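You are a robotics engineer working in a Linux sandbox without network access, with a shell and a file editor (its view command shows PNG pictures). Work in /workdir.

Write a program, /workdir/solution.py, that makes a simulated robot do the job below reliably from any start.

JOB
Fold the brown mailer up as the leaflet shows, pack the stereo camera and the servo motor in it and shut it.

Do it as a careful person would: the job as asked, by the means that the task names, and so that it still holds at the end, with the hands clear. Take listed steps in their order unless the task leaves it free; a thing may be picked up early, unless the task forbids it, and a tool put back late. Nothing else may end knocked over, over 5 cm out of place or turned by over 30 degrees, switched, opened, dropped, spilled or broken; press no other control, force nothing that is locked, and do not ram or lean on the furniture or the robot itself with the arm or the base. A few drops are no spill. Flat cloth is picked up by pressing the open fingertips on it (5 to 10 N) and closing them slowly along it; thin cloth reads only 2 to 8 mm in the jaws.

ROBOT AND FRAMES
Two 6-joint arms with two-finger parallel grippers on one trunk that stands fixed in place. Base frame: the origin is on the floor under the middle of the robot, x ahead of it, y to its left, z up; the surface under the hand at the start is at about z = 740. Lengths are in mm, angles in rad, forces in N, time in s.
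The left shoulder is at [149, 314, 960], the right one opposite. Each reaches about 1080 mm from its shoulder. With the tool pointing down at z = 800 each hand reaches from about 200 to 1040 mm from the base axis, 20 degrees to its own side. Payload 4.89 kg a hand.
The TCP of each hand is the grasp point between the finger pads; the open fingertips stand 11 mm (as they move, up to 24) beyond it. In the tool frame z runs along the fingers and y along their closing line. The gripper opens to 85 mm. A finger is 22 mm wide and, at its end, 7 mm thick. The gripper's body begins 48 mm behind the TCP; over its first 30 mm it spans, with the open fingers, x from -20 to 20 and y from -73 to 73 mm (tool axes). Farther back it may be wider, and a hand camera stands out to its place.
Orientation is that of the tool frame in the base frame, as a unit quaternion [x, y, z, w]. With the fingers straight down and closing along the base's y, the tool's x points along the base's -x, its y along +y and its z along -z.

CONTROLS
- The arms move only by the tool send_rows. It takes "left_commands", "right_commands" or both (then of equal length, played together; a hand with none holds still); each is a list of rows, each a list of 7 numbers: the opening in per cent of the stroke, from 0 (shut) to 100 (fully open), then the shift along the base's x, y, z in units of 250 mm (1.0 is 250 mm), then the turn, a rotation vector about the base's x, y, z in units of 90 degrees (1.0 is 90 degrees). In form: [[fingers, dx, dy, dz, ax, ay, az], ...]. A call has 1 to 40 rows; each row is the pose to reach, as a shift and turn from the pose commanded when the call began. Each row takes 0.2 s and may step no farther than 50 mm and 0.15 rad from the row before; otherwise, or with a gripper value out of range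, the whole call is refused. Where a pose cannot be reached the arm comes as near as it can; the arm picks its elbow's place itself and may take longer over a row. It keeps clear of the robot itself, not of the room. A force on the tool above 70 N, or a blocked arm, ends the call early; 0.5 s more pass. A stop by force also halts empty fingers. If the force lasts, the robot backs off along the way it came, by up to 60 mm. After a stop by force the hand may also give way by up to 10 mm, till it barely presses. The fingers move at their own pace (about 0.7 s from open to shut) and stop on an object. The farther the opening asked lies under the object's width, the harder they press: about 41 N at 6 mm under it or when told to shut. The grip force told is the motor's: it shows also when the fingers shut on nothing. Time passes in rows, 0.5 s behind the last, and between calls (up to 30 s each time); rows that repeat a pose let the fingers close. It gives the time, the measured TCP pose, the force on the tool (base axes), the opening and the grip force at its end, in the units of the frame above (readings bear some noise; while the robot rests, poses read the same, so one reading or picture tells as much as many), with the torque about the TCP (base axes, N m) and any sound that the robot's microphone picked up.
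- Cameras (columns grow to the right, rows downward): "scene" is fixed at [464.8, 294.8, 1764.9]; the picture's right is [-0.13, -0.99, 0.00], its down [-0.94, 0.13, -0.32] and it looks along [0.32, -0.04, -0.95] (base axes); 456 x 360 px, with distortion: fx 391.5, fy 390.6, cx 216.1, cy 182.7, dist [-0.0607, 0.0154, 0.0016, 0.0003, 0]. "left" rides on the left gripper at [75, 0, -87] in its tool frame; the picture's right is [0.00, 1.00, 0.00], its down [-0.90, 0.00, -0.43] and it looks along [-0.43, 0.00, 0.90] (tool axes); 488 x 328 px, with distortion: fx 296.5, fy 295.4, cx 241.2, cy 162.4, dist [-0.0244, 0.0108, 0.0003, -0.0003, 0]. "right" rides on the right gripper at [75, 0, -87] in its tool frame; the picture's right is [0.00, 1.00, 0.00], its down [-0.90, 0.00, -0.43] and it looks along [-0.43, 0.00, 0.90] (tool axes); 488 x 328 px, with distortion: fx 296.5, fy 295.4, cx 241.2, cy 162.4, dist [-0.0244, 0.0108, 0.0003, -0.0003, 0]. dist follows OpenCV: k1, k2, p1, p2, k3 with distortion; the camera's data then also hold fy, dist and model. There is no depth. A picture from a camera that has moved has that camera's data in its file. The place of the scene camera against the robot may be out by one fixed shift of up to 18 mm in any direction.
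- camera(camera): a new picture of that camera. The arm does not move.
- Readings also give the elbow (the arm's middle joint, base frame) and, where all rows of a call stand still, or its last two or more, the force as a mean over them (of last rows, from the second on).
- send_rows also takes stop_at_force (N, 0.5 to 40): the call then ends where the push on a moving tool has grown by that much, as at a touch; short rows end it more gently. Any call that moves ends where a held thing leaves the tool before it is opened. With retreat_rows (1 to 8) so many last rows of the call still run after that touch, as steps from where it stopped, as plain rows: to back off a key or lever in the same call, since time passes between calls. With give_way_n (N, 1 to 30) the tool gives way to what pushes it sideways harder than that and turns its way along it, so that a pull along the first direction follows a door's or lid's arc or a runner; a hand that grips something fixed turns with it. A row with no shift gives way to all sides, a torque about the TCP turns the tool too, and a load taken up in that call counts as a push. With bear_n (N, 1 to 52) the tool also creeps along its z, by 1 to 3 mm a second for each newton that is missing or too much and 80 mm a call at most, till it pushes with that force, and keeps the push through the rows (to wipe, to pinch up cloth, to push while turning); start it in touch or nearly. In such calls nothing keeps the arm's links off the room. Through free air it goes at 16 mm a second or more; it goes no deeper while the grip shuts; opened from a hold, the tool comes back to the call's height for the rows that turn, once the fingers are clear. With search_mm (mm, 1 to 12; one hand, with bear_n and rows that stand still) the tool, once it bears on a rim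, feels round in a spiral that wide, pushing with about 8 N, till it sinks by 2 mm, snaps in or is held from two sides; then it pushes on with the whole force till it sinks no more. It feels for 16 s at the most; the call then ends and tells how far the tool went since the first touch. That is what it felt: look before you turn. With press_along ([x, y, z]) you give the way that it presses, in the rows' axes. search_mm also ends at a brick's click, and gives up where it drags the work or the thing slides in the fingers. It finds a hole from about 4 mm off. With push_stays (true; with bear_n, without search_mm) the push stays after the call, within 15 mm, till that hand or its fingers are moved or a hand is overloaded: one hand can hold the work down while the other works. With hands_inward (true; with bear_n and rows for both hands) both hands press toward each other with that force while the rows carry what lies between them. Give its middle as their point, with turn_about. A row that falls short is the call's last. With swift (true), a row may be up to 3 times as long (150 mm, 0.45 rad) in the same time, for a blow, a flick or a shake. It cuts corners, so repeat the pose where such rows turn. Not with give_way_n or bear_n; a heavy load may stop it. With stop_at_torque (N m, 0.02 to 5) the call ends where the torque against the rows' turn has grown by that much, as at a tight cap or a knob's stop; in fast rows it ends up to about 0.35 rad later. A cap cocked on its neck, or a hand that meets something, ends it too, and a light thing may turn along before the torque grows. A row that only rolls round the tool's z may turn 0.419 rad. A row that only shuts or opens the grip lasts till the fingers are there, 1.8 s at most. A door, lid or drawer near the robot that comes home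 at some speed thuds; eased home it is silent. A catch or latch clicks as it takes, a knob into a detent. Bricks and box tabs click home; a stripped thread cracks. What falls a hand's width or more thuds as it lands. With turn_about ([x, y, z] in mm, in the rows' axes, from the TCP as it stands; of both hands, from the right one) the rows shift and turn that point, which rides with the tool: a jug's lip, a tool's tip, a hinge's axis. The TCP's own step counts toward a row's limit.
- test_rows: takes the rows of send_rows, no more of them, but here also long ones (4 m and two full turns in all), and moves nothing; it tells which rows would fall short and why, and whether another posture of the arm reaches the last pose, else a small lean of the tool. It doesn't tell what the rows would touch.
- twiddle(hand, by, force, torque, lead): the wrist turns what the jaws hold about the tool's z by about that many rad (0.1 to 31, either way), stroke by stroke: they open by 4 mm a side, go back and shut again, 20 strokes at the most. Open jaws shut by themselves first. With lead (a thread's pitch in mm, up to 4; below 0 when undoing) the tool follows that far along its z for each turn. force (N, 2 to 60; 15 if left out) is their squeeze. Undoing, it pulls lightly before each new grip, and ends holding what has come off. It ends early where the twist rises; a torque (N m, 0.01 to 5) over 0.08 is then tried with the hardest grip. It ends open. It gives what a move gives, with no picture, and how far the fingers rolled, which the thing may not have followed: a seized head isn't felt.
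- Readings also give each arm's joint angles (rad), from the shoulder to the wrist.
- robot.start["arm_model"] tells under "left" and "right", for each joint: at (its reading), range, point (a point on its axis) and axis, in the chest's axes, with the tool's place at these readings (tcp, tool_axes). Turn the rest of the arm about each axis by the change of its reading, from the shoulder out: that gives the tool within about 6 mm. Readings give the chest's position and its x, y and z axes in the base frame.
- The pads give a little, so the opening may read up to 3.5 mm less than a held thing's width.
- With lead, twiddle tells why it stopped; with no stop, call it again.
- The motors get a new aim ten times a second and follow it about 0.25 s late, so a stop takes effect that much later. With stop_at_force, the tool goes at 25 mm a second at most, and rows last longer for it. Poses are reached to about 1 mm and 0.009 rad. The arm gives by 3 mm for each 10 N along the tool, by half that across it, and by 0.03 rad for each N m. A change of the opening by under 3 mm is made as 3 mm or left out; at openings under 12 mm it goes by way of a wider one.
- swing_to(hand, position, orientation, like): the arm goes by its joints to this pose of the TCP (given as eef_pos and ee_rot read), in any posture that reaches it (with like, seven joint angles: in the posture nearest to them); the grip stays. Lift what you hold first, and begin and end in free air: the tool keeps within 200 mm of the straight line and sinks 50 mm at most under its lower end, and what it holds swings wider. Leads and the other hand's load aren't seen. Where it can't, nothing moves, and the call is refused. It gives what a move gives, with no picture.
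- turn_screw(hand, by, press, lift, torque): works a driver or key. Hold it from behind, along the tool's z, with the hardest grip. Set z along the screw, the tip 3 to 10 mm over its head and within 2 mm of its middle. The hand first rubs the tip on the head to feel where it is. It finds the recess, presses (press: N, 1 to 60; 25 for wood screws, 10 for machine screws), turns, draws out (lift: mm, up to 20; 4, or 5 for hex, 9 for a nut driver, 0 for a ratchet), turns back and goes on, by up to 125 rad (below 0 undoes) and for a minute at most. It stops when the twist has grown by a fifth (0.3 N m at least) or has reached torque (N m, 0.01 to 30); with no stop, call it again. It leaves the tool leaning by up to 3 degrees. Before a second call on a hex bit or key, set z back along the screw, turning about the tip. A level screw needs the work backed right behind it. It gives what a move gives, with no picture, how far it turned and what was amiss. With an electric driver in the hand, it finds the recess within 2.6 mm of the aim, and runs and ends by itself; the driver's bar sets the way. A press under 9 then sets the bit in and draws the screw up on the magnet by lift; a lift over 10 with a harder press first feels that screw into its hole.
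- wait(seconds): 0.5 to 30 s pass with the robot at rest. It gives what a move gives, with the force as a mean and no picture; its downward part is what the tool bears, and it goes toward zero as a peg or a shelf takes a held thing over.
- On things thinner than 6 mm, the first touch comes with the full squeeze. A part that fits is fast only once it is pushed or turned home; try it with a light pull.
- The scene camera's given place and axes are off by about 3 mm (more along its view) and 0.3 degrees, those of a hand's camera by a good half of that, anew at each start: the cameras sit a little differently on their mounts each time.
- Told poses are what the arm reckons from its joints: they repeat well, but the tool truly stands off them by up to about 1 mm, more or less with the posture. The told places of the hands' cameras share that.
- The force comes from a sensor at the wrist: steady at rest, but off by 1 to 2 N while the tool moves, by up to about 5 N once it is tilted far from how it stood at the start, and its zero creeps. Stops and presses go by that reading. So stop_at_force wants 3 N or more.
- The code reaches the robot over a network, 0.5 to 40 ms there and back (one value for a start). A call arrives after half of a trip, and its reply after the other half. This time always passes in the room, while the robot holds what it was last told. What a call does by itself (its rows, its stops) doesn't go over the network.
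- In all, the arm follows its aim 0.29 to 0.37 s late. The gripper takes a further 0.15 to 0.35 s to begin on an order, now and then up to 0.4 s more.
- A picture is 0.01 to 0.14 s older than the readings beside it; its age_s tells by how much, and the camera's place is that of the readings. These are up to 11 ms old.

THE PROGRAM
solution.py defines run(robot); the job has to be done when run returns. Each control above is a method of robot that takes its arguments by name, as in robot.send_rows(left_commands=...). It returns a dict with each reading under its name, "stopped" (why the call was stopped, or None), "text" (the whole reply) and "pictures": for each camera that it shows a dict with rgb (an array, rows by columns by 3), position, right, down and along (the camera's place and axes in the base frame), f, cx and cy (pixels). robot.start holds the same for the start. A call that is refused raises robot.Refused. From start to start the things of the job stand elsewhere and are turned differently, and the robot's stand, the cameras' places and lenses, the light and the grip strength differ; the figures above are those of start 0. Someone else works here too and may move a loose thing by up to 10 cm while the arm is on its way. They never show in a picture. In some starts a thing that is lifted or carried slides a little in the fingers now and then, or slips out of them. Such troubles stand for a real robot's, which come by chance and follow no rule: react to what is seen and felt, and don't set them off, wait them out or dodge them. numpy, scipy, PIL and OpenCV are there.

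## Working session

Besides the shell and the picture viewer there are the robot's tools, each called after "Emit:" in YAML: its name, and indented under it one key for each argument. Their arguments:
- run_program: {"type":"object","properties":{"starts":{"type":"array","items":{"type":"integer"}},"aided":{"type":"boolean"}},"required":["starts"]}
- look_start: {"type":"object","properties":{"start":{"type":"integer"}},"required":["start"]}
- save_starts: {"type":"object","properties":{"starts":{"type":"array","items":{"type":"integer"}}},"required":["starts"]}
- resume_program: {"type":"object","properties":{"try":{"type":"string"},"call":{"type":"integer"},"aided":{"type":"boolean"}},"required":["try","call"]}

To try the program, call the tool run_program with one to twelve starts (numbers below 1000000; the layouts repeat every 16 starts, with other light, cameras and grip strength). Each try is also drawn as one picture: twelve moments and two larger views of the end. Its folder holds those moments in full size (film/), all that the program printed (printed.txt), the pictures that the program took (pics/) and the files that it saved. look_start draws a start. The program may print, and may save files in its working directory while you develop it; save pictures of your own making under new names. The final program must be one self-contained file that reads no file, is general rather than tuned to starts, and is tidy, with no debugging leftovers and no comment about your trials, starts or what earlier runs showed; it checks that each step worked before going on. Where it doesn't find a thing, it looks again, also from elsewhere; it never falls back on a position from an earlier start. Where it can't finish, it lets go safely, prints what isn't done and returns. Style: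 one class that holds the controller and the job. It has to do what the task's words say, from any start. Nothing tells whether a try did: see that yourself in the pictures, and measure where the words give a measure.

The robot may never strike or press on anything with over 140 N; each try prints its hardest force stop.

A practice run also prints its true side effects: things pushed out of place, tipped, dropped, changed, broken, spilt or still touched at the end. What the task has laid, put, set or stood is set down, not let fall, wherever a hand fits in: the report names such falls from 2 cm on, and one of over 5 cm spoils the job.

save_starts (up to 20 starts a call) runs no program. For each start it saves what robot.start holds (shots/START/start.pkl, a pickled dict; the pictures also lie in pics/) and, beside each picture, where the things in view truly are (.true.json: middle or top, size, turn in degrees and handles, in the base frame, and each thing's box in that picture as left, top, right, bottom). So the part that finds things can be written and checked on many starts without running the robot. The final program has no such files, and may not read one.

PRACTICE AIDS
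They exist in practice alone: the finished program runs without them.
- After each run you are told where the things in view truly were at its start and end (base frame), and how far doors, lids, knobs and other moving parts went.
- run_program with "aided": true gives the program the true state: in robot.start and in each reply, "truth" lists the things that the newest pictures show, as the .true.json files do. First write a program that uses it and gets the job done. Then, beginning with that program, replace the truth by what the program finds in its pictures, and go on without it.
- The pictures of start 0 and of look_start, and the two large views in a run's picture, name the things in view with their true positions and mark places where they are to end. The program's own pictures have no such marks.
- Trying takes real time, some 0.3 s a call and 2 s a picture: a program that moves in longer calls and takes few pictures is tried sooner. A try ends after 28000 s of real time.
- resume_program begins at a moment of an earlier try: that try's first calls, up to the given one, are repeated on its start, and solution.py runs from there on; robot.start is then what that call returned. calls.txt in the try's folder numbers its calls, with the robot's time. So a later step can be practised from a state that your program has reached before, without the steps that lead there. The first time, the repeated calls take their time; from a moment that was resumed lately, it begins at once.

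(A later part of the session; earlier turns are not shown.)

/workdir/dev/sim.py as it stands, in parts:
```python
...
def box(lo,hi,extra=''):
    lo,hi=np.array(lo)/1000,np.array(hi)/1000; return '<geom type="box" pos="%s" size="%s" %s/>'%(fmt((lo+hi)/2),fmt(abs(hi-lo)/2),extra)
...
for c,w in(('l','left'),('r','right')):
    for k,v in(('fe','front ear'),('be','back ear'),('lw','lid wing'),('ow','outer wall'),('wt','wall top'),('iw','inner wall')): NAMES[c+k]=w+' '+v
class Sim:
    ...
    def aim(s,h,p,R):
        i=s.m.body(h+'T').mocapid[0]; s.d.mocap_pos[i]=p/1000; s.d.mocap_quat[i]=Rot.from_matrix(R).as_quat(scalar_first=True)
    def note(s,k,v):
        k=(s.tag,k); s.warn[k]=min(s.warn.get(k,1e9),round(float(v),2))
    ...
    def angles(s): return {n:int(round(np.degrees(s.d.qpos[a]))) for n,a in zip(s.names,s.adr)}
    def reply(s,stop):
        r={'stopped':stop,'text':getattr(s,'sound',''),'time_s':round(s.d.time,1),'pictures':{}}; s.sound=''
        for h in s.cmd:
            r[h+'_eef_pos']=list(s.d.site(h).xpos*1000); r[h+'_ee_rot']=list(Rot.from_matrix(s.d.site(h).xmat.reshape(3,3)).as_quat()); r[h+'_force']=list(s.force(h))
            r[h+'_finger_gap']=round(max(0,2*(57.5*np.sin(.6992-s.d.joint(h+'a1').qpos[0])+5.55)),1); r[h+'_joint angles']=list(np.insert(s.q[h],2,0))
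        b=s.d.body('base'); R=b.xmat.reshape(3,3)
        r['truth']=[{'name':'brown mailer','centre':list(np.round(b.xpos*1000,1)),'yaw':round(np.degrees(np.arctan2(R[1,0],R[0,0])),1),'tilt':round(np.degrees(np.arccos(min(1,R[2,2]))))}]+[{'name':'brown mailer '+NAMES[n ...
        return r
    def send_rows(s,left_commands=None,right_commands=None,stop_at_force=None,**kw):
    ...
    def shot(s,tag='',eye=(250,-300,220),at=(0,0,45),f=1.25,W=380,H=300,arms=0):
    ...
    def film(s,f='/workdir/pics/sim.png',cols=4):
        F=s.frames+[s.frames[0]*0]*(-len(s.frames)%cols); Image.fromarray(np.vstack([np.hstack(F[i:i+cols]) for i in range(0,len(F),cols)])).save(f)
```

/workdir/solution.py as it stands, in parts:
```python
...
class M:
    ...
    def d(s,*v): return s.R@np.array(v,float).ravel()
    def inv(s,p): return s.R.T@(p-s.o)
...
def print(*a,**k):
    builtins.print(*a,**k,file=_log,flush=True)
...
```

View /workdir/runs/013_start4/film.png

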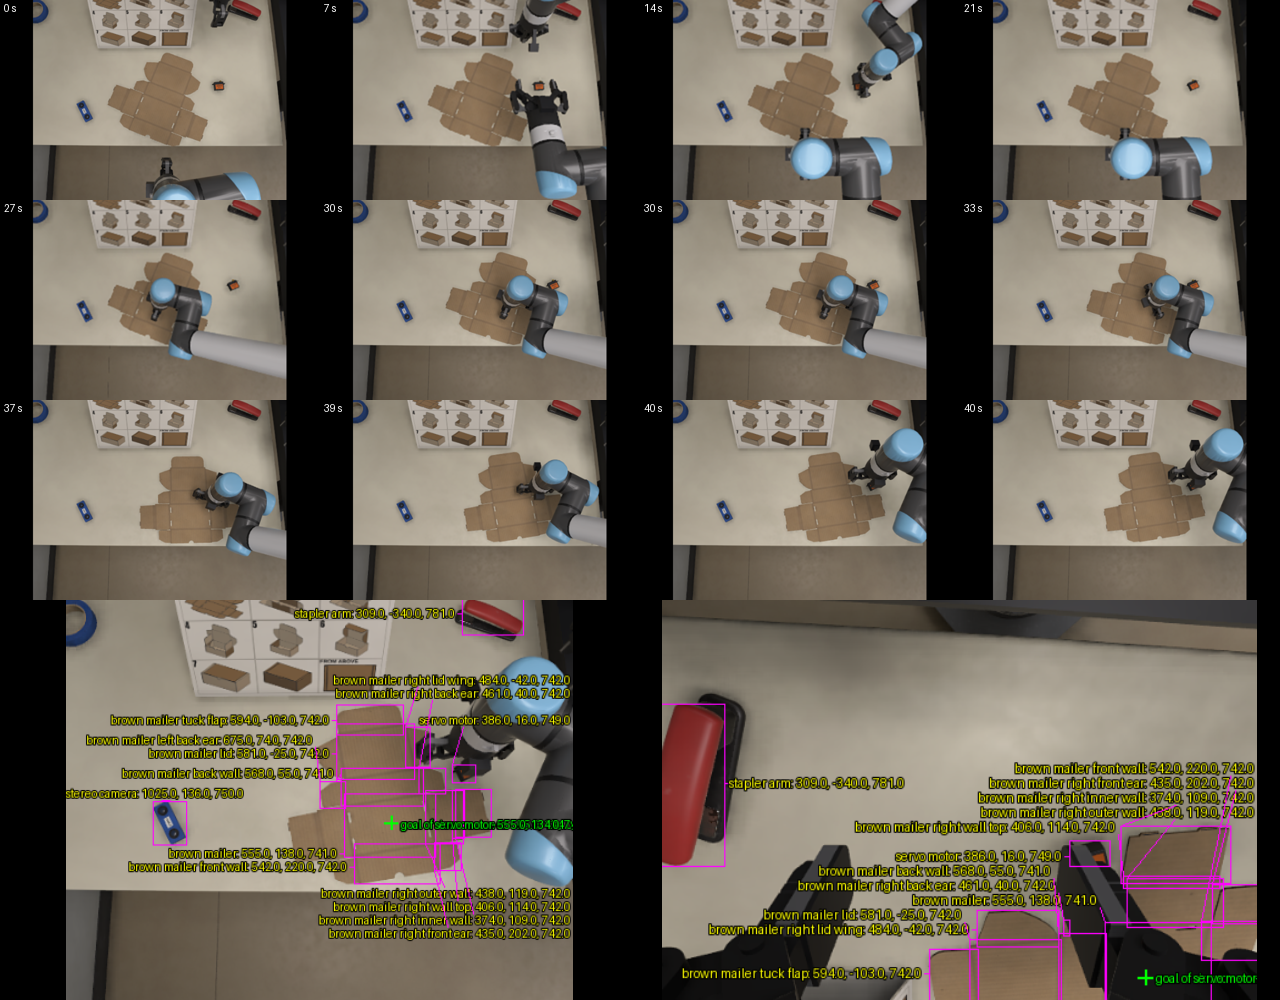

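```bash
cd /workdir
mkdir -p src && cat > src/a_head.py <<'E'
"""Folds the brown mailer, packs the stereo camera and the servo motor in it and shuts it.

Lengths are in mm and angles in degrees unless said otherwise.  The mailer's frame has its origin in the
middle of the base panel, u to the mailer's right, v toward the lid and w up.  Points on the card are
given as they lie on the flat blank.  A hand's pose is that of the middle between its fingertips.
"""
import cv2
import numpy as np
from scipy.optimize import least_squares

HANDS = ("left", "right")
SIDE = {"left": -1, "right": 1}
OTHER = {"left": "right", "right": "left"}
U, V, W = np.eye(3)
OPEN = 85.0
HALF_CARD = 1.5
FINGER = 6.5


def sin(degrees):
    return np.sin(np.radians(degrees))


def cos(degrees):
    return np.cos(np.radians(degrees))


def unit(vector):
    return np.asarray(vector, float) / np.linalg.norm(vector)


def shift(*vector):
    pose = np.eye(4)
    pose[:3, 3] = np.ravel(vector)
    return pose


def spin(axis, degrees, about=(0, 0, 0)):
    pose = np.eye(4)
    pose[:3, :3] = cv2.Rodrigues(unit(axis) * np.radians(degrees))[0]
    pose[:3, 3] = about - pose[:3, :3] @ about
    return pose


def frame(origin, along, camera):
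    """The hand's pose with the fingers pointing `along` and its camera on the side `camera`."""
    z = unit(along)
    y = unit(np.cross(z, camera))
    pose = shift(origin)
    pose[:3, :3] = np.column_stack([np.cross(y, z), y, z])
    return pose


def apply(pose, points):
    return np.asarray(points, float) @ pose[:3, :3].T + pose[:3, 3]


def turn_between(first, second):
    return Rotation.from_matrix(second[:3, :3] @ first[:3, :3].T).as_rotvec()


def tip_reach(gap):
    """How far the fingertips stand beyond the TCP: they swing forward as the gripper shuts."""
    return 11 + 57.15 * (np.sqrt(1 - (gap / 114.3 - 0.103) ** 2) - 0.767)


def creases():
    """For each panel of the blank: the panel it hangs on, a point on the crease and the crease's axis."""
    table = {"front": (None, -54 * V, -U), "back": (None, 54 * V, U),
             "lid": ("back", 113 * V, U), "tuck": ("lid", 217.5 * V, U)}
    for side, s in SIDE.items():
        for name, parent, u in (("front ear", "front", 85), ("back ear", "back", 85), ("wing", "lid", 77),
                                ("outer", None, 88), ("top", side + " outer", 147), ("inner", side + " top", 154)):
            table[f"{side} {name}"] = (parent, s * u * U, -s * V)
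    return table


CREASES = creases()

E
sed -i 's/^from scipy.optimize import least_squares/from scipy.optimize import least_squares\nfrom scipy.spatial.transform import Rotation/' src/a_head.py
cat > src/b_motion.py <<'E'

class MailerPacker:
    def __init__(self, robot):
        self.robot = robot
        self.now = dict(robot.start)
        self.arms = robot.start["arm_model"]
        self.aim = {hand: self.measured(hand) for hand in HANDS}
        self.gap = {hand: min(OPEN, self.now[hand + "_finger_gap"]) for hand in HANDS}
        self.table = 740.0
        self.box = np.eye(4)
        self.folds = dict.fromkeys(CREASES, 0.0)

    # ------------------------------------------------------------------ arms

    def measured(self, hand):
        pose = shift(self.now[hand + "_eef_pos"])
        pose[:3, :3] = Rotation.from_quat(self.now[hand + "_ee_rot"]).as_matrix()
        return pose

    def tips(self, hand):
        return self.aim[hand] @ shift(tip_reach(self.gap[hand]) * W)

    def force(self, hand):
        return np.array(self.now[hand + "_force"], float)

    def chain(self, hand, joints):
        """The TCP's pose at these joint angles (rad), with a point on each joint's axis and the axes."""
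        arm = self.arms[hand]
        pose, points, axes = shift(self.now["chest position"]), [], []
        for k, angle in zip((0, 1, 3, 4, 5, 6), joints):
            point, axis = np.array(arm["point"][k]), np.array(arm["axis"][k])
            points.append(apply(pose, point))
            axes.append(pose[:3, :3] @ axis)
            pose = pose @ spin(axis, np.degrees(angle - arm["at"][k]), point)
        tool = frame(arm["tcp"], arm["tool_axes"][2], arm["tool_axes"][0])
        return pose @ tool, np.array(points), np.array(axes)

    def joints_for(self, hand, tcp):
        """Joint angles for a pose of the TCP in the arm's starting posture, or None where it is out of reach."""
        joints = np.delete(self.arms[hand]["at"], 2).astype(float)
        for _ in range(40):
            pose, points, axes = self.chain(hand, joints)
            z = pose[:3, 2]
            error = np.r_[(tcp[:3, 3] - pose[:3, 3]) / 300, np.cross(z, tcp[:3, 2])]
            if np.abs(error).max() < 1e-3:
                roll = turn_between(pose, tcp) @ axes[5]
                joints[5] = (joints[5] + roll + np.pi) % (2 * np.pi) - np.pi
                return joints
            slope = np.hstack([np.cross(axes, pose[:3, 3] - points) / 300, axes - np.outer(axes @ z, z)])[:5].T
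            step = np.linalg.solve(slope.T @ slope + 1e-4 * np.eye(5), slope.T @ error)
            joints[:5] += step * min(1, 0.35 / np.abs(step).max())
        return None

    def rows_for(self, hand, way, step, turn):
        """Cuts a list of (pose, gap) into short steps of (TCP pose, gap)."""
        last, rows = self.tips(hand), []
        for pose, gap in way:
            move, rotation = pose[:3, 3] - last[:3, 3], turn_between(last, pose)
            swing = 24 * np.linalg.norm(rotation)
            count = int(np.ceil(max(np.linalg.norm(move) / step, (np.linalg.norm(move) + swing) / 36,
                                    np.degrees(np.linalg.norm(rotation)) / turn, 1) - 1e-6))
            for part in np.arange(1, count + 1) / count:
                row = shift(last[:3, 3] + part * move)
                row[:3, :3] = cv2.Rodrigues(part * rotation)[0] @ last[:3, :3]
                rows.append((row @ shift(-tip_reach(gap) * W), gap))
            last = pose
        return rows

    def move(self, ways, step=36, turn=8, **options):
        """Plays a list of (pose, gap) for one or both hands.  Gives the reason of an early stop, or None."""
        rows = {hand: self.rows_for(hand, way, step, turn) for hand, way in ways.items()}
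        for first in range(0, max(map(len, rows.values())), 40):
            count = min(40, max(map(len, rows.values())) - first)
            parts = {hand: [way[min(first + k, len(way) - 1)] for k in range(count)] for hand, way in rows.items()}
            commands = {hand + "_commands": [
                [float(np.clip(100 * gap / OPEN, 0, 100))]
                + ((pose[:3, 3] - self.aim[hand][:3, 3]) / 250).tolist()
                + (turn_between(self.aim[hand], pose) / (np.pi / 2)).tolist() for pose, gap in part]
                for hand, part in parts.items()}
            self.now.update(self.robot.send_rows(**commands, **options))
            for hand, part in parts.items():
                self.aim[hand], self.gap[hand] = part[-1]
                if self.now["stopped"] or "out of reach" in self.now["text"]:
                    self.aim[hand] = self.measured(hand)
            if self.now["stopped"]:
                return self.now["stopped"]
        return None

    def grip(self, hand, gap):
        self.move({hand: [(self.tips(hand), gap)] * 4})

    def back_off(self, hand, distance, gap=None):
        self.move({hand: [(self.tips(hand) @ shift(-distance * W), self.gap[hand] if gap is None else gap)]})

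    def route(self, hand, goal, gap, via=()):
        """A way through free air over the points `via`; the hand turns as its joints allow."""
        start = self.tips(hand)
        first = np.delete(self.now[hand + "_joint angles"], 2)
        last = self.joints_for(hand, goal @ shift(-tip_reach(gap) * W))
        if last is None:
            raise RuntimeError(f"the {hand} hand can't reach its place")
        corners = np.array([start[:3, 3], *via, goal[:3, 3]])
        lengths = np.r_[0, np.cumsum(np.linalg.norm(np.diff(corners, axis=0), axis=1) + 1e-6)]
        count = int(max(lengths[-1] / 30, np.abs(last - first).max() / 0.1, 1)) + 1
        way = []
        for part in np.arange(1, count) / count:
            pose = self.chain(hand, first + part * (last - first))[0]
            pose[:3, 3] = [np.interp(part * lengths[-1], lengths, axis) for axis in corners.T]
            way.append((pose, gap))
        return way + [(goal, gap)]

    def travel(self, hand, goal, gap, via=()):
        if self.move({hand: self.route(hand, goal, gap, via)}):
            raise RuntimeError(f"the {hand} hand met something on its way")

E
cat > src/d_fold.py <<'E'
    # ------------------------------------------------------------------ folding

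    def panel(self, name, folds=None):
        """Where the points of a panel of the flat blank stand, with the creases as they are or at `folds`."""
        if name is None:
            return self.box
        parent, point, axis = CREASES[name]
        return self.panel(parent, folds) @ spin(axis, {**self.folds, **(folds or {})}[name], point)

    def pinch(self, hand, pose, gap=34, via=(), standoff=60):
        """Comes up along the fingers and shuts them on the card."""
        self.travel(hand, pose @ shift(-standoff * W), gap, via)
        self.move({hand: [(pose, gap)]}, step=15)
        self.move({hand: [(pose, gap * part) for part in (0.8, 0.6, 0.4, 0.2, 0, 0, 0)]})

    def bend(self, hand, name, grasp, *stages, press=0.0, hold=0):
        """Carries a pinched panel so that the creases go through the given angles."""
        way = []
        for stage in stages:
            count = int(np.ceil(max(abs(angle - self.folds[key]) for key, angle in stage.items()) / 6)) or 1
            start = dict(self.folds)
            for part in np.arange(1, count + 1) / count:
                self.folds.update({key: start[key] + part * (angle - start[key]) for key, angle in stage.items()})
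                way.append((shift(-press * W) @ self.panel(name) @ grasp, 0))
        self.move({hand: way + way[-1:] * hold})

    def let_go(self, hand, gap=30, distance=60):
        self.grip(hand, gap)
        self.back_off(hand, distance)

    def tip_up(self, hand, name, crease, edge, camera, lean=55):
        """Starts a flat flap with one hand: one fingertip bears on the crease, the other pad carries the edge up."""
        crease, edge = np.array(crease, float), np.array(edge, float)
        length, out = np.linalg.norm(edge - crease), unit(edge - crease)
        axis = np.cross(out, W)
        span = length + 1 - FINGER
        rest = spin(axis, -2.2, crease + HALF_CARD * W) @ frame(edge - out * span / 2 + HALF_CARD * W, -W, camera)
        self.travel(hand, self.box @ shift(40 * W) @ rest, span + 8)
        self.move({hand: [(self.box @ shift(4 * W) @ rest, span + 8)]}, step=15)
        bearing = self.box @ shift(-3.5 * W)
        self.move({hand: [(bearing @ rest, span + 8)] * 2}, step=2)
        self.move({hand: [(bearing @ rest, span + 3)] * 3 + [(bearing @ rest, span - 2)] * 4})
        arc = [(bearing @ spin(axis, angle, crease) @ rest, span - 2) for angle in np.linspace(0, lean, 16)[1:]]
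        self.move({hand: arc + arc[-1:] * 8})
        self.move({hand: arc[-2:6:-1]})
        loose = self.tips(hand) @ shift(-5 * W)
        self.move({hand: [(loose, span + 12)] * 4})
        self.back_off(hand, 60)
        self.folds[name] = 0.42 * lean

    def anchor(self, hand):
        """Holds the base down with the open fingertips, the hand leaning to its own side."""
        s = SIDE[hand]
        pose = self.box @ frame((22 * s, -4, HALF_CARD), (-s * sin(0), 0, -1), -V)
        self.travel(hand, shift(90 * W) @ pose, 60)
        self.move({hand: [(shift(6 * W) @ pose, 60)]}, step=20)
        self.move({hand: [(shift(-4 * W) @ pose, 60)] * 2}, step=3)

    def front_grasp(self, u, slant=0.0, camera=U):
        return frame((u, -54 - 24, 0), (-sin(slant), cos(slant), 0), camera)

    def ear_grasp(self, side, wall, slant=50, upper=True):
        s, t = SIDE[side], 1 if wall == "back" else -1
        return frame((s * (85 + 28), t * (54 + 27), 0), (-s * sin(slant), -t * cos(slant), 0), t * V if upper else s * U)

E
cat > dev/t1.py <<'E'
import sys; sys.path.insert(0,'/workdir/dev')
from mock import *
b,S=make(c=(440,55),yaw=-90,mu=float(sys.argv[1]))
def sh(t,**k): S.shot(t,**{'eye':(330,-150,130),'at':(0,-50,45),**k}); rep(b,t)
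hook(b,lambda k:sh(k))
b.tip_up('left','front',(35,-54,0),(35,-112.5,0),U)
g=b.front_grasp(35); b.folds['front']=55
b.pinch('left',b.panel('front')@g,gap=50)
b.bend('left','front',g,{'front':125},press=1,hold=10)
b.bend('left','front',g,{'front':58}); b.let_go('left')
S.film(cols=5); print(S.warn)
E
cat > dev/mock.py <<'E'
import sys,glob; sys.path.insert(0,'/workdir/dev')
import sim
from sim import Sim
exec(''.join(open(f).read() for f in sorted(glob.glob('/workdir/src/*.py'))),globals())
np.set_printoptions(precision=1,suppress=True,linewidth=200)
def true_box(S):
    b=S.d.body('base'); R=b.xmat.reshape(3,3); return shift(*(b.xpos[:2]*1000),741.5)@spin(W,np.degrees(np.arctan2(R[1,0],R[0,0])))
def make(**k):
    S=Sim(**k); S.start['chest position']=[0,0,960]; b=MailerPacker(S); b.box=true_box(S); b.S=S
    for n,a in k.get('sets',{}).items(): b.folds[LONG[n]]=a
    return b,S
LONG={'fw':'front','bw':'back','l':'lid','tf':'tuck'}
for c,w in(('l','left'),('r','right')):
    for k,v in(('fe','front ear'),('be','back ear'),('lw','wing'),('ow','outer'),('wt','top'),('iw','inner')): LONG[c+k]=w+' '+v
def rep(b,t=''):
    S=b.S; D=np.linalg.inv(b.box)@true_box(S)
    print(t,' '.join('%s%d'%(k,a) for k,a in S.angles().items() if abs(a)>2),'| d',D[:2,3],'%.1f'%np.degrees(np.arctan2(D[1,0],D[0,0])),'z%.1f'%(S.d.body('base').xpos[2]*1000-741.5),*['%s%s g%.0f'%(h[0],(b.box[:3,:3].T@b.force(h)).round(0),b.now[h+'_finger_gap']) for h in HANDS if np.linalg.norm(b.force(h))>.7])
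def hook(b,f):
    old=b.move; n=[0]
    def move(*a,**k):
        r=old(*a,**k); n[0]+=1
        if r: print('STOP',r)
        f(n[0]); return r
    b.move=move
E
python dev/t1.py .65
```

```text
1  | d [-0.  0.] 0.0 z-0.1
2  | d [-0.  0.] 0.0 z-0.1
3  | d [-0.  0.] 0.0 z-0.1 l[-0.  0. 11.] g61
4  | d [ 0.1 -0.7] -0.1 z-0.1 l[ 0. -6. 10.] g52
5 fw54 | d [-0.1  0.9] 0.1 z-0.1 l[ 0. -5. 22.] g51
6 fw27 | d [-0.2  1.2] 0.1 z-0.1 l[ 0. -2. 13.] g52
7 fw19 | d [-0.4  7.1] 0.5 z-0.1 l[ 0. -3.  9.] g65
8 fw19 | d [-0.4  7.1] 0.5 z-0.1
9 fw19 | d [-0.4  7.1] 0.5 z-0.1
10 fw5 bw-3 | d [-1.8 22.1] 1.2 z1.8 l[ 0. -1.  1.] g50
11 fw18 | d [-3.7 40. ] 2.3 z-0.1
12 fw19 | d [-3.9 41.9] 2.5 z-0.1
13 fw19 | d [-3.9 41.9] 2.5 z-0.1
14 fw19 | d [-3.9 42. ] 2.5 z-0.1
15 fw19 | d [-3.9 42. ] 2.5 z-0.1
{}
```

```bash
cd /workdir && python - <<'E'
s=open('src/d_fold.py').read()
a=s.index('    def tip_up'); 
s=s[:a]+'''    def tip_up(self, hand, name, crease, edge, camera, lean=50):
        """Starts a flat flap with one hand: one fingertip bears on the crease, the other pad carries the edge up."""
        crease, edge = np.array(crease, float), np.array(edge, float)
        length, out = np.linalg.norm(edge - crease), unit(edge - crease)
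        axis = np.cross(out, W)
        span = length + 1 - FINGER
        rest = spin(axis, -2.2, crease + HALF_CARD * W) @ frame(edge - out * span / 2 + HALF_CARD * W, -W, camera)
        self.travel(hand, self.box @ shift(40 * W) @ rest, span + 8)
        self.move({hand: [(self.box @ shift(4 * W) @ rest, span + 8)]}, step=15)
        bearing = self.box @ shift(-3.5 * W)
        self.move({hand: [(bearing @ rest, span + 8)] * 2}, step=2)
        self.move({hand: [(bearing @ rest, span + 3)] * 3 + [(bearing @ rest, span - 2)] * 4})
        arc = [(bearing @ spin(axis, angle, crease) @ rest, span - 2) for angle in np.linspace(0, lean, 16)[1:]]
        self.move({hand: arc + arc[-1:] * 10})
        loose = shift(7 * W) @ arc[6][0]
        self.move({hand: arc[-2:6:-1] + [(loose, span - 2)] * 2 + [(loose, span + 8)] * 4
                   + [(loose @ shift(-50 * W), span + 8)]})
        self.folds[name] = 0.4 * lean

    def scoop(self, hand, name, grasp, out, via=()):
        """Slides the lower finger under a flap that stands a little off the table and pinches it."""
        self.box = self.box @ shift(10 * out)
        self.folds[name] = 48
        pose, back = self.panel(name) @ grasp, 35 * self.box[:3, :3] @ out
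        self.travel(hand, shift(back + 50 * W) @ pose, 44, via)
        self.move({hand: [(shift(back) @ pose, 44), (pose, 44)]}, step=10)
        self.move({hand: [(pose, gap) for gap in (38, 32, 26, 20, 14, 8, 0, 0, 0)]})

    def anchor(self, hand):
        """Holds the base down with the open fingertips."""
        s = SIDE[hand]
        pose = self.box @ frame((22 * s, -4, HALF_CARD), (-s * sin(0), 0, -1), -V)
        self.travel(hand, shift(90 * W) @ pose, 60)
        self.move({hand: [(shift(6 * W) @ pose, 60)]}, step=20)
        self.move({hand: [(shift(-4 * W) @ pose, 60)] * 2}, step=3)

    def front_grasp(self, u, slant=0.0, camera=U):
        return frame((u, -54 - 27, 0), (-sin(slant), cos(slant), 0), camera)

    def ear_grasp(self, side, wall, slant=50, upper=True, out=28, up=27):
        s, t = SIDE[side], 1 if wall == "back" else -1
        return frame((s * (85 + out), t * (54 + up), 0), (-s * sin(slant), -t * cos(slant), 0), t * V if upper else s * U - t * V)

'''
open('src/d_fold.py','w').write(s)
E
cat > dev/t1.py <<'E'
import sys; sys.path.insert(0,'/workdir/dev')
from mock import *
b,S=make(c=(400,70),yaw=-90,mu=float(sys.argv[1]))
view={'eye':(330,-150,130),'at':(0,-50,45)}
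def sh(t): S.tag=t; S.shot(t,**view); rep(b,t)
hook(b,lambda k:rep(b,k))
b.tip_up('left','front',(35,-54,0),(35,-112.5,0),U); sh('tip')
g=b.front_grasp(35)
b.scoop('left','front',g,-V); sh('scoop')
b.bend('left','front',g,{'front':127},press=1,hold=10); sh('over')
b.bend('left','front',g,{'front':58}); b.let_go('left'); sh('front')
view={'eye':(-150,-330,170),'at':(-60,30,60)}
b.box=true_box(S)
b.move({'left':[(shift(100*W)@b.tips('left'),30)]})
b.tip_up('left','left back ear',(-85,77,0),(-134.5,77,0),V); sh('tip')
g=b.ear_grasp('left','back',slant=70,out=25,up=25)
b.scoop('left','left back ear',g,-U); sh('scoop')
b.bend('left','left back ear',g,{'back':30,'left back ear':35},press=1); sh('30')
b.bend('left','left back ear',g,{'back':70,'left back ear':0},press=1); sh('70')
b.bend('left','left back ear',g,{'back':127,'left back ear':-2},press=2,hold=10); sh('127')
b.bend('left','left back ear',g,{'back':55,'left back ear':8}); b.let_go('left'); sh('back')
S.film(cols=5); print(S.warn)
E
python dev/t1.py .65; python dev/t1.py 1.0 | grep -v '^[0-9]* *|'| tail -32
```

```text
1  | d [-0.  0.] 0.0 z-0.1
2  | d [-0.  0.] 0.0 z-0.1
3  | d [-0.  0.] 0.0 z-0.1 l[-0.  0. 11.] g61
4  | d [ 0.1 -0.7] -0.1 z-0.1 l[ 0. -6. 10.] g52
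5 fw48 | d [-0.2  1. ] 0.2 z-0.1 l[ 0. -3. 19.] g51
6 fw17 | d [-0.2  1.1] 0.2 z-0.1
tip fw17 | d [-0.2  1.1] 0.2 z-0.1
7 fw17 | d [-0.2 11.1] 0.2 z-0.1
8 fw18 | d [-0.2 11.2] 0.2 z-0.1
9 fw35 | d [-0.1 17.7] 0.1 z-0.1 l[-0.  4. 12.] g5
scoop fw35 | d [-0.1 17.7] 0.1 z-0.1 l[-0.  4. 12.] g5
10 rfe-7 lfe-7 fw127 | d [ 0.  -1.2] -0.1 z-0.1 l[ 0.  1. 17.] g2
over rfe-7 lfe-7 fw127 | d [ 0.  -1.2] -0.1 z-0.1 l[ 0.  1. 17.] g2
11 fw58 | d [-0.1  1. ] 0.1 z-0.1 l[0. 0. 9.] g2
12 fw55 | d [-0.1  1. ] 0.1 z-0.1
13 fw55 | d [-0.1  1. ] 0.1 z-0.1
front fw55 | d [-0.1  1. ] 0.1 z-0.1
14 fw55 | d [-0. -0.] -0.0 z-0.1
15 fw55 | d [-0. -0.] -0.0 z-0.1
16 fw55 | d [-0. -0.] -0.0 z-0.1
17 fw55 | d [ 0. -0.] -0.0 z-0.1 l[-1.  0. 10.] g52
18 fw55 | d [-0.5  0.1] 0.1 z-0.1 l[-5.  0. 11.] g43
19 fw55 lbe49 | d [0.9 0. ] 0.0 z-0.1 l[-4. -0. 19.] g42
20 fw55 lbe18 | d [1.1 0. ] 0.0 z-0.1
tip fw55 lbe18 | d [1.1 0. ] 0.0 z-0.1
21 fw55 lbe18 | d [11.1  0. ] 0.0 z-0.1
22 fw55 lbe18 | d [11.1  0. ] 0.0 z-0.1 l[-4.  0.  7.] g44
23 fw55 lbe38 | d [12.8  0.1] -0.0 z-0.0 l[ 5. -0. 14.] g4
scoop fw55 lbe38 | d [12.8  0.1] -0.0 z-0.0 l[ 5. -0. 14.] g4
24 fw55 lbe30 l-4 bw26 | d [ 8.7 -4.5] -1.6 z-0.1 l[ 2. -4. 10.] g4
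30 fw55 lbe30 l-4 bw26 | d [ 8.7 -4.5] -1.6 z-0.1 l[ 2. -4. 10.] g4
25 fw55 bw70 | d [ 8.2 -2.7] -2.0 z0.5 l[-0.  1.  1.] g2
70 fw55 bw70 | d [ 8.2 -2.7] -2.0 z0.5 l[-0.  1.  1.] g2
26 fw55 rbe-5 l3 bw125 | d [ 7.8 -7.3] -2.8 z0.2 l[ 0.  0. 12.] g2
127 fw55 rbe-5 l3 bw125 | d [ 7.8 -7.3] -2.8 z0.2 l[ 0.  0. 12.] g2
27 fw55 lbe8 l-3 bw55 | d [10.1  1.8] -0.2 z0.1
28 fw55 lbe18 l-3 bw48 | d [10.1  1.8] -0.2 z-0.1
29 fw55 lbe18 l-3 bw48 | d [10.1  1.8] -0.2 z-0.1
back fw55 lbe18 l-3 bw48 | d [10.1  1.8] -0.2 z-0.1
{('scoop', 'left force'): -58.46, ('front', 'left joint 6'): 0.13}
8 fw18 | d [-0.2 11.3] 0.2 z-0.1
9 fw34 | d [-0.1 18.7] 0.1 z-0.1 l[-0.  4. 11.] g5
scoop fw34 | d [-0.1 18.7] 0.1 z-0.1 l[-0.  4. 11.] g5
10 rfe-7 lfe-7 fw128 | d [ 0.  -1.6] -0.1 z-0.1 l[ 0.  3. 20.] g2
over rfe-7 lfe-7 fw128 | d [ 0.  -1.6] -0.1 z-0.1 l[ 0.  3. 20.] g2
11 fw58 | d [-0.2  1.2] 0.1 z-0.1 l[ 0.  0. 10.] g2
12 fw55 | d [-0.2  1.2] 0.1 z-0.1
13 fw55 | d [-0.2  1.2] 0.1 z-0.1
front fw55 | d [-0.2  1.2] 0.1 z-0.1
14 fw55 | d [-0. -0.] -0.0 z-0.1
15 fw55 | d [-0. -0.] -0.0 z-0.1
16 fw55 | d [-0. -0.] -0.0 z-0.1
17 fw55 | d [ 0. -0.] -0.0 z-0.1 l[-1. -0. 10.] g52
18 fw55 | d [-0.6  0.1] 0.0 z-0.1 l[-5.  0. 10.] g44
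19 fw55 lbe49 | d [0.9 0. ] 0.0 z-0.1 l[-4. -0. 19.] g42
20 fw55 lbe18 | d [1. 0.] 0.0 z-0.1
tip fw55 lbe18 | d [1. 0.] 0.0 z-0.1
21 fw55 lbe18 | d [11.  0.] 0.0 z-0.1
22 fw55 lbe18 | d [11.  0.] 0.0 z-0.1 l[-6.  0.  6.] g44
23 fw55 lbe37 | d [14. -0.] -0.1 z-0.0 l[ 4. -0. 14.] g5
scoop fw55 lbe37 | d [14. -0.] -0.1 z-0.0 l[ 4. -0. 14.] g5
24 fw55 lbe29 l-4 bw25 | d [ 8.1 -7.1] -2.8 z-0.1 l[ 1. -3. 10.] g4
30 fw55 lbe29 l-4 bw25 | d [ 8.1 -7.1] -2.8 z-0.1 l[ 1. -3. 10.] g4
25 fw55 lbe3 bw70 | d [ 7.6 -4.9] -3.4 z0.8 l[-1.  1.  2.] g2
70 fw55 lbe3 bw70 | d [ 7.6 -4.9] -3.4 z0.8 l[-1.  1.  2.] g2
26 fw55 rbe-5 l3 bw125 | d [ 8.2 -8.9] -3.7 z0.3 l[-0. -0. 12.] g2
127 fw55 rbe-5 l3 bw125 | d [ 8.2 -8.9] -3.7 z0.3 l[-0. -0. 12.] g2
27 fw55 lbe8 l-3 bw55 | d [11.1  1.6] -0.3 z0.0
28 fw55 lbe18 l-3 bw48 | d [11.1  1.6] -0.3 z-0.1
29 fw55 lbe18 l-3 bw48 | d [11.1  1.6] -0.3 z-0.1
back fw55 lbe18 l-3 bw48 | d [11.1  1.6] -0.3 z-0.1
{('scoop', 'left force'): -64.85, ('front', 'left joint 6'): 0.13}
```

View /workdir/pics/sim.png

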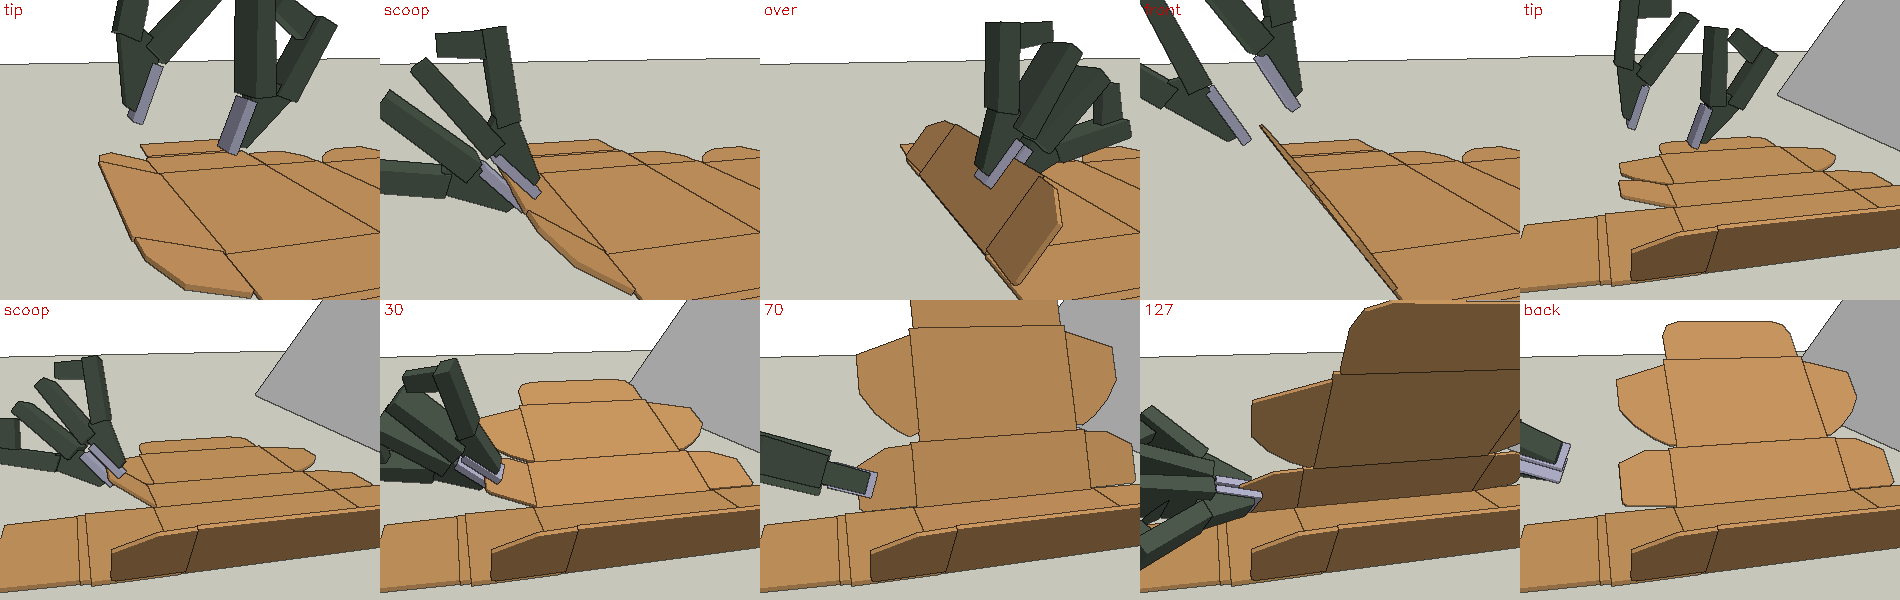

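```bash
cd /workdir && for r in 005 006 007; do echo == $r; cut -c1-110 runs/${r}_start4/log.txt | head -44; done
```

```text
== 005
press right tip [38.7 69.6 16. ] F [ 0.7  0.8 -0.5] gap 0.0 t 10.8
TILT 5 -0.5
down [  34.8 -117.4    0.1] [-1.6 -0.6  3.3] 85.2
down [  34.8 -117.3    0.1] [-0.2 -0.4  0.6] 85.2
-113 [  35.2 -112.8    0.1] [-0.3 -0.7 -0.4] 85.2
-112 [  34.9 -111.9    0.2] [ 0.  -0.9 -0.2] 85.2
-111 [  35.2 -111.     0.2] [-0.3 -0.3  0.3] 85.2
-110 [  35.  -110.3    0.1] [-0.1 -0.6  0.1] 85.2
-109 [  35.8 -109.     0.4] [-0.3 -0.1 -0.3] 85.2
-108 [  35.2 -108.1    0.3] [ 0.2 -0.9 -0.4] 85.2
2 [  35.2 -107.9    1.2] [ 0.2 -0.5 -0.1] 85.2
4 [  35.2 -108.1    2.2] [ 0.  -0.4 -0.3] 85.2
6 [  35.3 -108.2    4.4] [ 0.1 -0.1 -0.2] 85.2
10 [  35.  -108.2    6.5] [-0.5 -0.7 -0.9] 85.2
20 [  35.3 -104.5   13.7] [ 0.1 -0.1 -0.9] 85.2
30 [  35.7 -101.2   21.8] [ 0.1 -0.2 -0.7] 85.2
    [713.0, 135.0, 742.0] 159.0 0 {'fw': -0.0, 'bw': 0.0, 'rbe': 0.0, 'rfe': -0.0, 'l': 0.0, 'rlw': -0.0, 'row
    [713.0, 135.0, 742.0] 159.0 0 {'fw': -0.0, 'bw': 0.0, 'rbe': 0.0, 'rfe': -0.0, 'l': 0.0, 'row': 0.0, 'rlw'
TILT 12 -0.5
down [  35.3 -117.8    0.4] [ 1.2 -0.5  3.3] 85.5
down [  35.4 -117.6    1.2] [ 0.6 -0.2  0.5] 85.2
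-113 [  35.6 -112.7    1.2] [ 0.1 -0.5 -0.1] 85.2
-112 [  35.4 -112.     1.2] [-0.  -0.2  0.2] 85.2
-111 [  35.4 -112.     1.2] [-0.  -0.4  0.2] 85.2
-110 [  35.9 -110.7    1.2] [-0.1 -0.4 -0.6] 85.2
-109 [  35.5 -109.8    1.2] [ 0.  -0.4 -0.4] 85.2
-108 [  35.5 -108.6    1.3] [-0.1 -0.5 -0.3] 85.2
2 [  36.2 -108.4    2.2] [ 0.2 -0.5  0.3] 85.2
4 [  36.2 -108.5    3.2] [ 0.3  0.  -0.1] 85.2
6 [  36.  -107.2    5.3] [ 0.3 -0.5  0.1] 85.2
10 [  35.9 -107.6    7.6] [ 0.5 -0.5 -0.7] 85.2
20 [  36.3 -105.1   15.1] [ 0.1 -1.3 -0.4] 85.2
30 [  35.7 -101.3   22.9] [ 0.5 -0.8 -0.7] 85.2
    [713.0, 135.0, 742.0] 159.0 0 {'fw': -0.0, 'bw': 0.0, 'rbe': 0.0, 'rfe': -0.0, 'l': 0.0, 'rlw': -0.0, 'row
    [713.0, 135.0, 742.0] 159.0 0 {'fw': -0.0, 'bw': 0.0, 'rbe': 0.0, 'rfe': -0.0, 'l': 0.0, 'row': 0.0, 'rlw'
== 006
['stopped', 'text', 'right hand would fall short', 'truth', 'pictures'] right hand would fall short: row 1 (ro
['right hand out of reach, approached as far as the arm can: row 22 (row 22: joint 6 at its end (1 is at the s
 right tip [ 38.6  68.5 109. ] F [ 0.8  1.3 -0.4] gap 0.0 t 5.9
 left tip [ 35.2 -90.2  80.1] F [ 0.3 -0.1 -0.5] gap 85.2 t 5.9
STOP stopped in row 22 (left hand): the arm was blocked (hand on the other arm);
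side by side y-y shut [603.2  58.3 948.8] [602.8 -58.5 949.5] ['stops so far: 1', 'stopped in row 22 (left han
STOP stopped in row 22 (left hand): the force on the tool passed its limit at 78
side by side y-y open [602.6  73.8 948.7] [603.3 -68.2 948.7] ['left hand out of reach, approached as far as t
STOP stopped in row 22 (left hand): the force on the tool passed its limit at 76
back to back x-x shut [607.6  77.9 951.3] [607.8 -77.7 952. ] ['left hand out of reach, approached as far as t
STOP stopped in row 25 (left hand): the force on the tool passed its limit at 72
back to back tilted 20 [611.4  42.  948.5] [610.8 -41.  949.7] ['stops so far: 4, the hardest at 78 N', 'stopp
back to back tilted 35 [603.4  21.2 953.5] [602.9 -22.4 952.7] ['stops so far: 4, the hardest at 78 N'] 11.4
STOP stopped in row 25 (left hand): the force on the tool passed its limit at 90
back to back tilted 50 [601.2  17.9 954.3] [600.7 -16.4 940.3] ['stops so far: 5, the hardest at 90 N', 'stopp
y-y tilted 35 [602.1  17.1 950.8] [602.  -18.3 951.4] ['stops so far: 5, the hardest at 90 N'] 11.8
STOP stopped in row 25 (left hand): the force on the tool passed its limit at 95
cam-cam tilted 35 [602.2  19.5 946.6] [603.1 -19.7 952.3] ['stops so far: 6, the hardest at 95 N', 'stopped in
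== 007
STOP stopped in row 7 (right hand): the force on the tool changed by as much as 
press right tip [34.9 29.5  4. ] F [ 1.8  3.6 13.2] gap 0.0 t 8.3
TILT 5 -0.5
down [  35.7 -117.6   -0.3] [ 0.7 -0.4  3.4] 85.5
down [  35.8 -117.3    0.2] [-0.1 -0.6 -0.3] 85.2
-113 [  35.8 -112.7    0.2] [ 0.2 -1.4  0.2] 85.2
-112 [  35.7 -112.6    0.2] [ 0.5 -3.9 -0.6] 85.2
-111 [  35.7 -112.5    0.3] [ 0.5 -4.1 -0.5] 85.2
-110 [  35.7 -112.5    0.7] [-1.  -7.  -0.6] 85.2
2 [  35.8 -112.3    1.9] [-0.9 -7.  -1. ] 85.2
4 [  35.7 -112.     3. ] [-0.5 -7.  -0.8] 85.2
6 [  35.9 -112.     4. ] [-0.6 -7.  -1.1] 85.2
10 [  35.8 -111.6    6.8] [-0.6 -7.1 -1.1] 85.2
20 [  35.4 -110.2   13.8] [ 0.2 -8.3 -2. ] 85.5
30 [  35.7 -106.4   23.3] [ 1.  -9.7 -1.2] 85.5
    [714.0, 138.0, 742.0] 159.0 0 {'fw': 22.1, 'bw': 0.5, 'rfe': 0.0, 'rbe': 0.0, 'row': 0.1, 'rwt': -0.0, 'l'
    [714.0, 138.0, 741.0] 159.0 0 {'fw': 4.6, 'bw': 0.1, 'rfe': 0.0, 'rbe': 0.0, 'row': 0.1, 'rwt': -0.0, 'l':
TILT 12 -0.5
down [  36.  -117.1    0.6] [ 0.9 -0.6  2.7] 85.5
down [  36.2 -116.9    0.7] [ 0.5  0.1 -0.1] 85.2
-113 [  35.7 -112.9    0.9] [-0.2 -0.3 -0.3] 85.2
-112 [  35.9 -111.7    1. ] [-0.1 -1.2 -0.2] 85.2
-111 [  35.9 -111.7    0.9] [ 0.3 -0.6 -0.1] 85.2
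-110 [  35.9 -111.     1.4] [-1.3 -3.   0.1] 85.2
-109 [  35.9 -110.8    1.3] [ 0.6 -4.2  0.4] 85.2
-108 [  35.8 -110.7    1.8] [-0.5 -7.6  0.6] 85.2
2 [  35.9 -110.2    2.8] [-0.8 -7.6  0. ] 85.2
4 [  36.1 -110.3    4.3] [-0.9 -7.2 -0.4] 85.5
6 [  36.  -110.1    5.5] [-1.1 -7.5 -0.7] 85.5
10 [  36.1 -109.9    7.7] [-0.9 -5.9 -1.6] 85.2
20 [  35.7 -107.8   15.1] [ 0.7 -9.4 -1.6] 85.5
30 [  35.7 -104.    23.6] [  0.3 -10.4  -0.1] 85.5
    [714.0, 138.0, 742.0] 159.0 0 {'fw': 27.5, 'bw': 0.1, 'rfe': 0.0, 'rbe': 0.0, 'row': 0.1, 'rwt': -0.0, 'l'
    [715.0, 138.0, 741.0] 159.0 0 {'fw': 8.5, 'bw': 0.0, 'rbe': 0.0, 'rfe': -0.0, 'row': 0.1, 'rwt': -0.0, 'l'
```

```bash
cd /workdir && python - <<'E'
s=open('src/d_fold.py').read()
a=s.index('    def anchor'); 
s=s[:a]+'''    def lift_edge(self, hand, crease, edge, grasp, camera, folds, name):
        """With the mailer held by the other hand, a pad carries a flat flap's edge up, then the fingers pinch it."""
        crease, edge = np.array(crease, float), np.array(edge, float)
        length, out = np.linalg.norm(edge - crease), unit(edge - crease)

        def pad(angle, steep, depth, push):
            along, inward = -(cos(steep) * out + sin(steep) * W), cos(steep) * W - sin(steep) * out
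            corner = crease + (length - push) * (cos(angle) * out + sin(angle) * W) - HALF_CARD * W
            return self.box @ frame(corner + depth * along + 22 * inward, along, camera), 44

        self.travel(hand, *pad(0, 82, -45, -10))
        self.move({hand: [pad(0, 82, -6, -6)]}, step=15)
        self.move({hand: [pad(0, 82, 0, -6)] * 2 + [pad(0, 82, -0.5, 3)] * 2}, step=2)
        way = [pad(angle, 82 - angle / 3, min(angle / 5, 3), 3 - angle / 25) for angle in (3, 6, 10, 15, 20, 26, 32, 40, 48, 55)]
        self.folds.update(folds)
        goal = self.panel(name) @ grasp
        inward = self.panel(name)[:3, 2]
        way += [pad(55, 55, 10, 0), (shift(20.5 * inward) @ goal, 44)]
        self.move({hand: way}, step=8, turn=5)
        self.move({hand: [(shift((gap - 3) / 2 * inward) @ goal, gap) for gap in (37, 30, 23, 16, 9)] + [(goal, 0)] * 4})

    def front_grasp(self, u, slant=0.0, camera=U, up=27):
        return frame((u, -54 - up, 0), (-sin(slant), cos(slant), 0), camera)

    def ear_grasp(self, side, wall, slant, out, up, camera):
        s, t = SIDE[side], 1 if wall == "back" else -1
        along = np.array([-s * sin(slant), -t * cos(slant), 0])
        return frame((s * (85 + out), t * (54 + up), 0), along, camera * s * t * np.cross(along, W))

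    def hold_front(self, hand):
        """Pinches the front wall near this hand's end and bears on the table with it, which holds the mailer still."""
        s = SIDE[hand]
        grasp = self.front_grasp(45 * s, 25 * s, s * U)
        self.pinch(hand, self.panel("front") @ grasp, via=self.detour(hand))
        self.move({hand: [(shift(-2.5 * W) @ self.tips(hand), 0)] * 2})

    def detour(self, hand, v=None):
        here = apply(np.linalg.inv(self.box), self.tips(hand)[:3, 3])
        return [apply(self.box, (SIDE[hand] * max(abs(here[0]), 150), here[1] if v is None else v, 150))]

    def raise_front_wall(self, hand):
        self.tip_up(hand, "front", (-35, -54, 0), (-35, -112.5, 0), -U)
        grasp = self.front_grasp(-35, camera=-U)
        self.scoop(hand, "front", grasp, -V)
        shallow = self.front_grasp(-35, camera=-U, up=46)
        self.bend(hand, "front", shallow, {"front": 128}, hold=12)
        self.bend(hand, "front", shallow, {"front": 56})
        self.grip(hand, 16)
        self.move({hand: [(self.panel("front") @ grasp, 16)] + [(self.panel("front") @ grasp, 0)] * 4}, step=10)
        return grasp

    def raise_back_wall(self, hand):
        s, ear = SIDE[hand], hand + " back ear"
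        grasp = self.ear_grasp(hand, "back", 68, 20, 24, 1)
        self.lift_edge(hand, (85 * s, 80, 0), (134.5 * s, 80, 0), grasp, V, {ear: 55}, ear)
        self.bend(hand, ear, grasp, {"back": 30, ear: 40}, {"back": 70, ear: 2}, {"back": 128, ear: -2}, press=1, hold=12)
        self.bend(hand, ear, grasp, {"back": 52, ear: 15})
        self.let_go(hand)

    def fold_ear(self, hand, wall):
        ear = f"{hand} {wall} ear"
        grasp = self.ear_grasp(hand, wall, *((52, 29, 27, 1) if wall == "back" else (15, 36, 28, -1)))
        self.pinch(hand, self.panel(ear) @ grasp, via=self.detour(hand))
        self.bend(hand, ear, grasp, {wall: 60}, {ear: 142}, hold=10)
        self.bend(hand, ear, grasp, {ear: 66, wall: 54})
        self.let_go(hand, 24, 80)

    def raise_side(self, hand):
        s, inner, top, outer = SIDE[hand], hand + " inner", hand + " top", hand + " outer"
        grasp = frame((186 * s, 0, 0), -s * U, -V)
        self.move({hand: [(shift(60 * W) @ self.tips(hand), 44)]})
        self.lift_edge(hand, (150.5 * s, 0, 0), (211 * s, 0, 0), grasp, -V, {top: 27.5, inner: 27.5}, inner)
        self.bend(hand, inner, grasp, {outer: 50, top: 10, inner: 10}, {outer: 114, top: -4, inner: -4}, hold=10)
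        self.bend(hand, inner, grasp, {outer: 52, top: 8, inner: 8})
        self.let_go(hand)

'''
open('src/d_fold.py','w').write(s)
E
cat >> dev/mock.py <<'E'
def watch(b):
    """warn where a hand comes near the card while it travels"""
    import mujoco; S=b.S; old=b.travel; oc=S.clear; cur=[None]
    def travel(h,*a,**k):
        cur[0]=h
        try: return old(h,*a,**k)
        finally: cur[0]=None
    def clear():
        oc()
        if cur[0]:
            v=1000*min(mujoco.mj_geomDistance(S.m,S.d,a,c,.03,None) for a in S.geoms[cur[0]] for c in S.cards)
            if v<8: S.note('travel '+cur[0],v)
    b.travel=travel; S.clear=clear
def save(b,f):
    import pickle; S=b.S
    pickle.dump((S.d.qpos.copy(),S.m.qpos_spring.copy(),S.m.jnt_stiffness.copy(),S.m.dof_damping.copy(),S.latched,S.cmd,S.q,S.g,S.gap,{k:v for k,v in b.__dict__.items() if k in('aim','gap','box','folds','now')}),open('/tmp/%s.pk'%f,'wb'))
def load(f,**k):
    import pickle; b,S=make(**k)
    S.d.qpos[:],S.m.qpos_spring[:],S.m.jnt_stiffness[:],S.m.dof_damping[:],S.latched,S.cmd,S.q,S.g,S.gap,d=pickle.load(open('/tmp/%s.pk'%f,'rb')); b.__dict__.update(d)
    for h in HANDS: S.aim(h,*S.cmd[h]); S.arm(h)
    S.step(.2); return b,S
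E
cat > dev/t1.py <<'E'
import sys; sys.path.insert(0,'/workdir/dev')
from mock import *
b,S=make(c=(400,70),yaw=-90,mu=float(sys.argv[1])); watch(b)
view={'eye':(-150,-430,300),'at':(0,0,70),'f':1.1,'arms':1}
def sh(t): S.shot(t,**view); rep(b,t); S.tag='after '+t
old=b.bend
def bend(*a,**k):
    old(*a,**k)
    if k.get('hold'): sh('bend')
b.bend=bend
hook(b,lambda k:rep(b,k) if len(sys.argv)>2 else 0)
b.raise_front_wall('left'); b.let_go('left'); sh('front')
b.box=true_box(S); b.move({'left':[(shift(0,200,60)@b.tips('left'),30)]})
b.hold_front('right'); sh('hold')
b.raise_back_wall('left'); sh('back')
b.fold_ear('left','back'); sh('lbe')
b.fold_ear('left','front'); sh('lfe')
b.let_go('right'); b.move({'right':[(shift(0,-150,60)@b.tips('right'),30)]}); b.hold_front('left'); sh('swap')
b.fold_ear('right','front'); sh('rfe')
b.fold_ear('right','back'); sh('rbe')
b.raise_side('right'); sh('rside')
b.let_go('left'); b.move({'left':[(shift(0,150,60)@b.tips('left'),30)]}); b.hold_front('right'); sh('swap')
b.raise_side('left'); sh('lside')
save(b,'sides')
S.film(cols=5); print(*S.warn.items(),sep='\n')
E
time python dev/t1.py .65
```

```text
bend rfe-5 lfe-5 fw125 | d [-0.1  3.3] 0.0 z2.0 l[-0.  0.  2.] g2
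front fw54 | d [-0.1 -0.9] 0.0 z-0.1
hold fw55 | d [-0.   0.6] 0.2 z-0.1 r[-1.  3. 11.] g2
bend fw55 lbe16 | d [6.6 0.4] 0.2 z-0.0 l[ 0. -0. 11.] g0 r[-0.  2. 10.] g2
back fw55 lbe16 | d [6.5 0.4] 0.3 z-0.1 r[ 0.  3. 10.] g2
bend fw55 lbe16 | d [6.6 0.4] 0.2 z-0.1 r[-0.  3. 10.] g2
lbe fw55 lbe16 | d [6.5 0.4] 0.2 z-0.1 r[-0.  2. 10.] g2Traceback (most recent call last):
  File "/workdir/dev/t1.py", line 17, in <module>
    b.fold_ear('left','front'); sh('lfe')
    ~~~~~~~~~~^^^^^^^^^^^^^^^^
  File "<string>", line 316, in fold_ear
  File "<string>", line 207, in pinch
  File "/workdir/dev/mock.py", line 30, in travel
    try: return old(h,*a,**k)
                ~~~^^^^^^^^^^
  File "<string>", line 193, in travel
  File "<string>", line 181, in route
RuntimeError: the left hand can't reach its place

real	0m32.578s
user	0m32.535s
sys	0m0.120s
```

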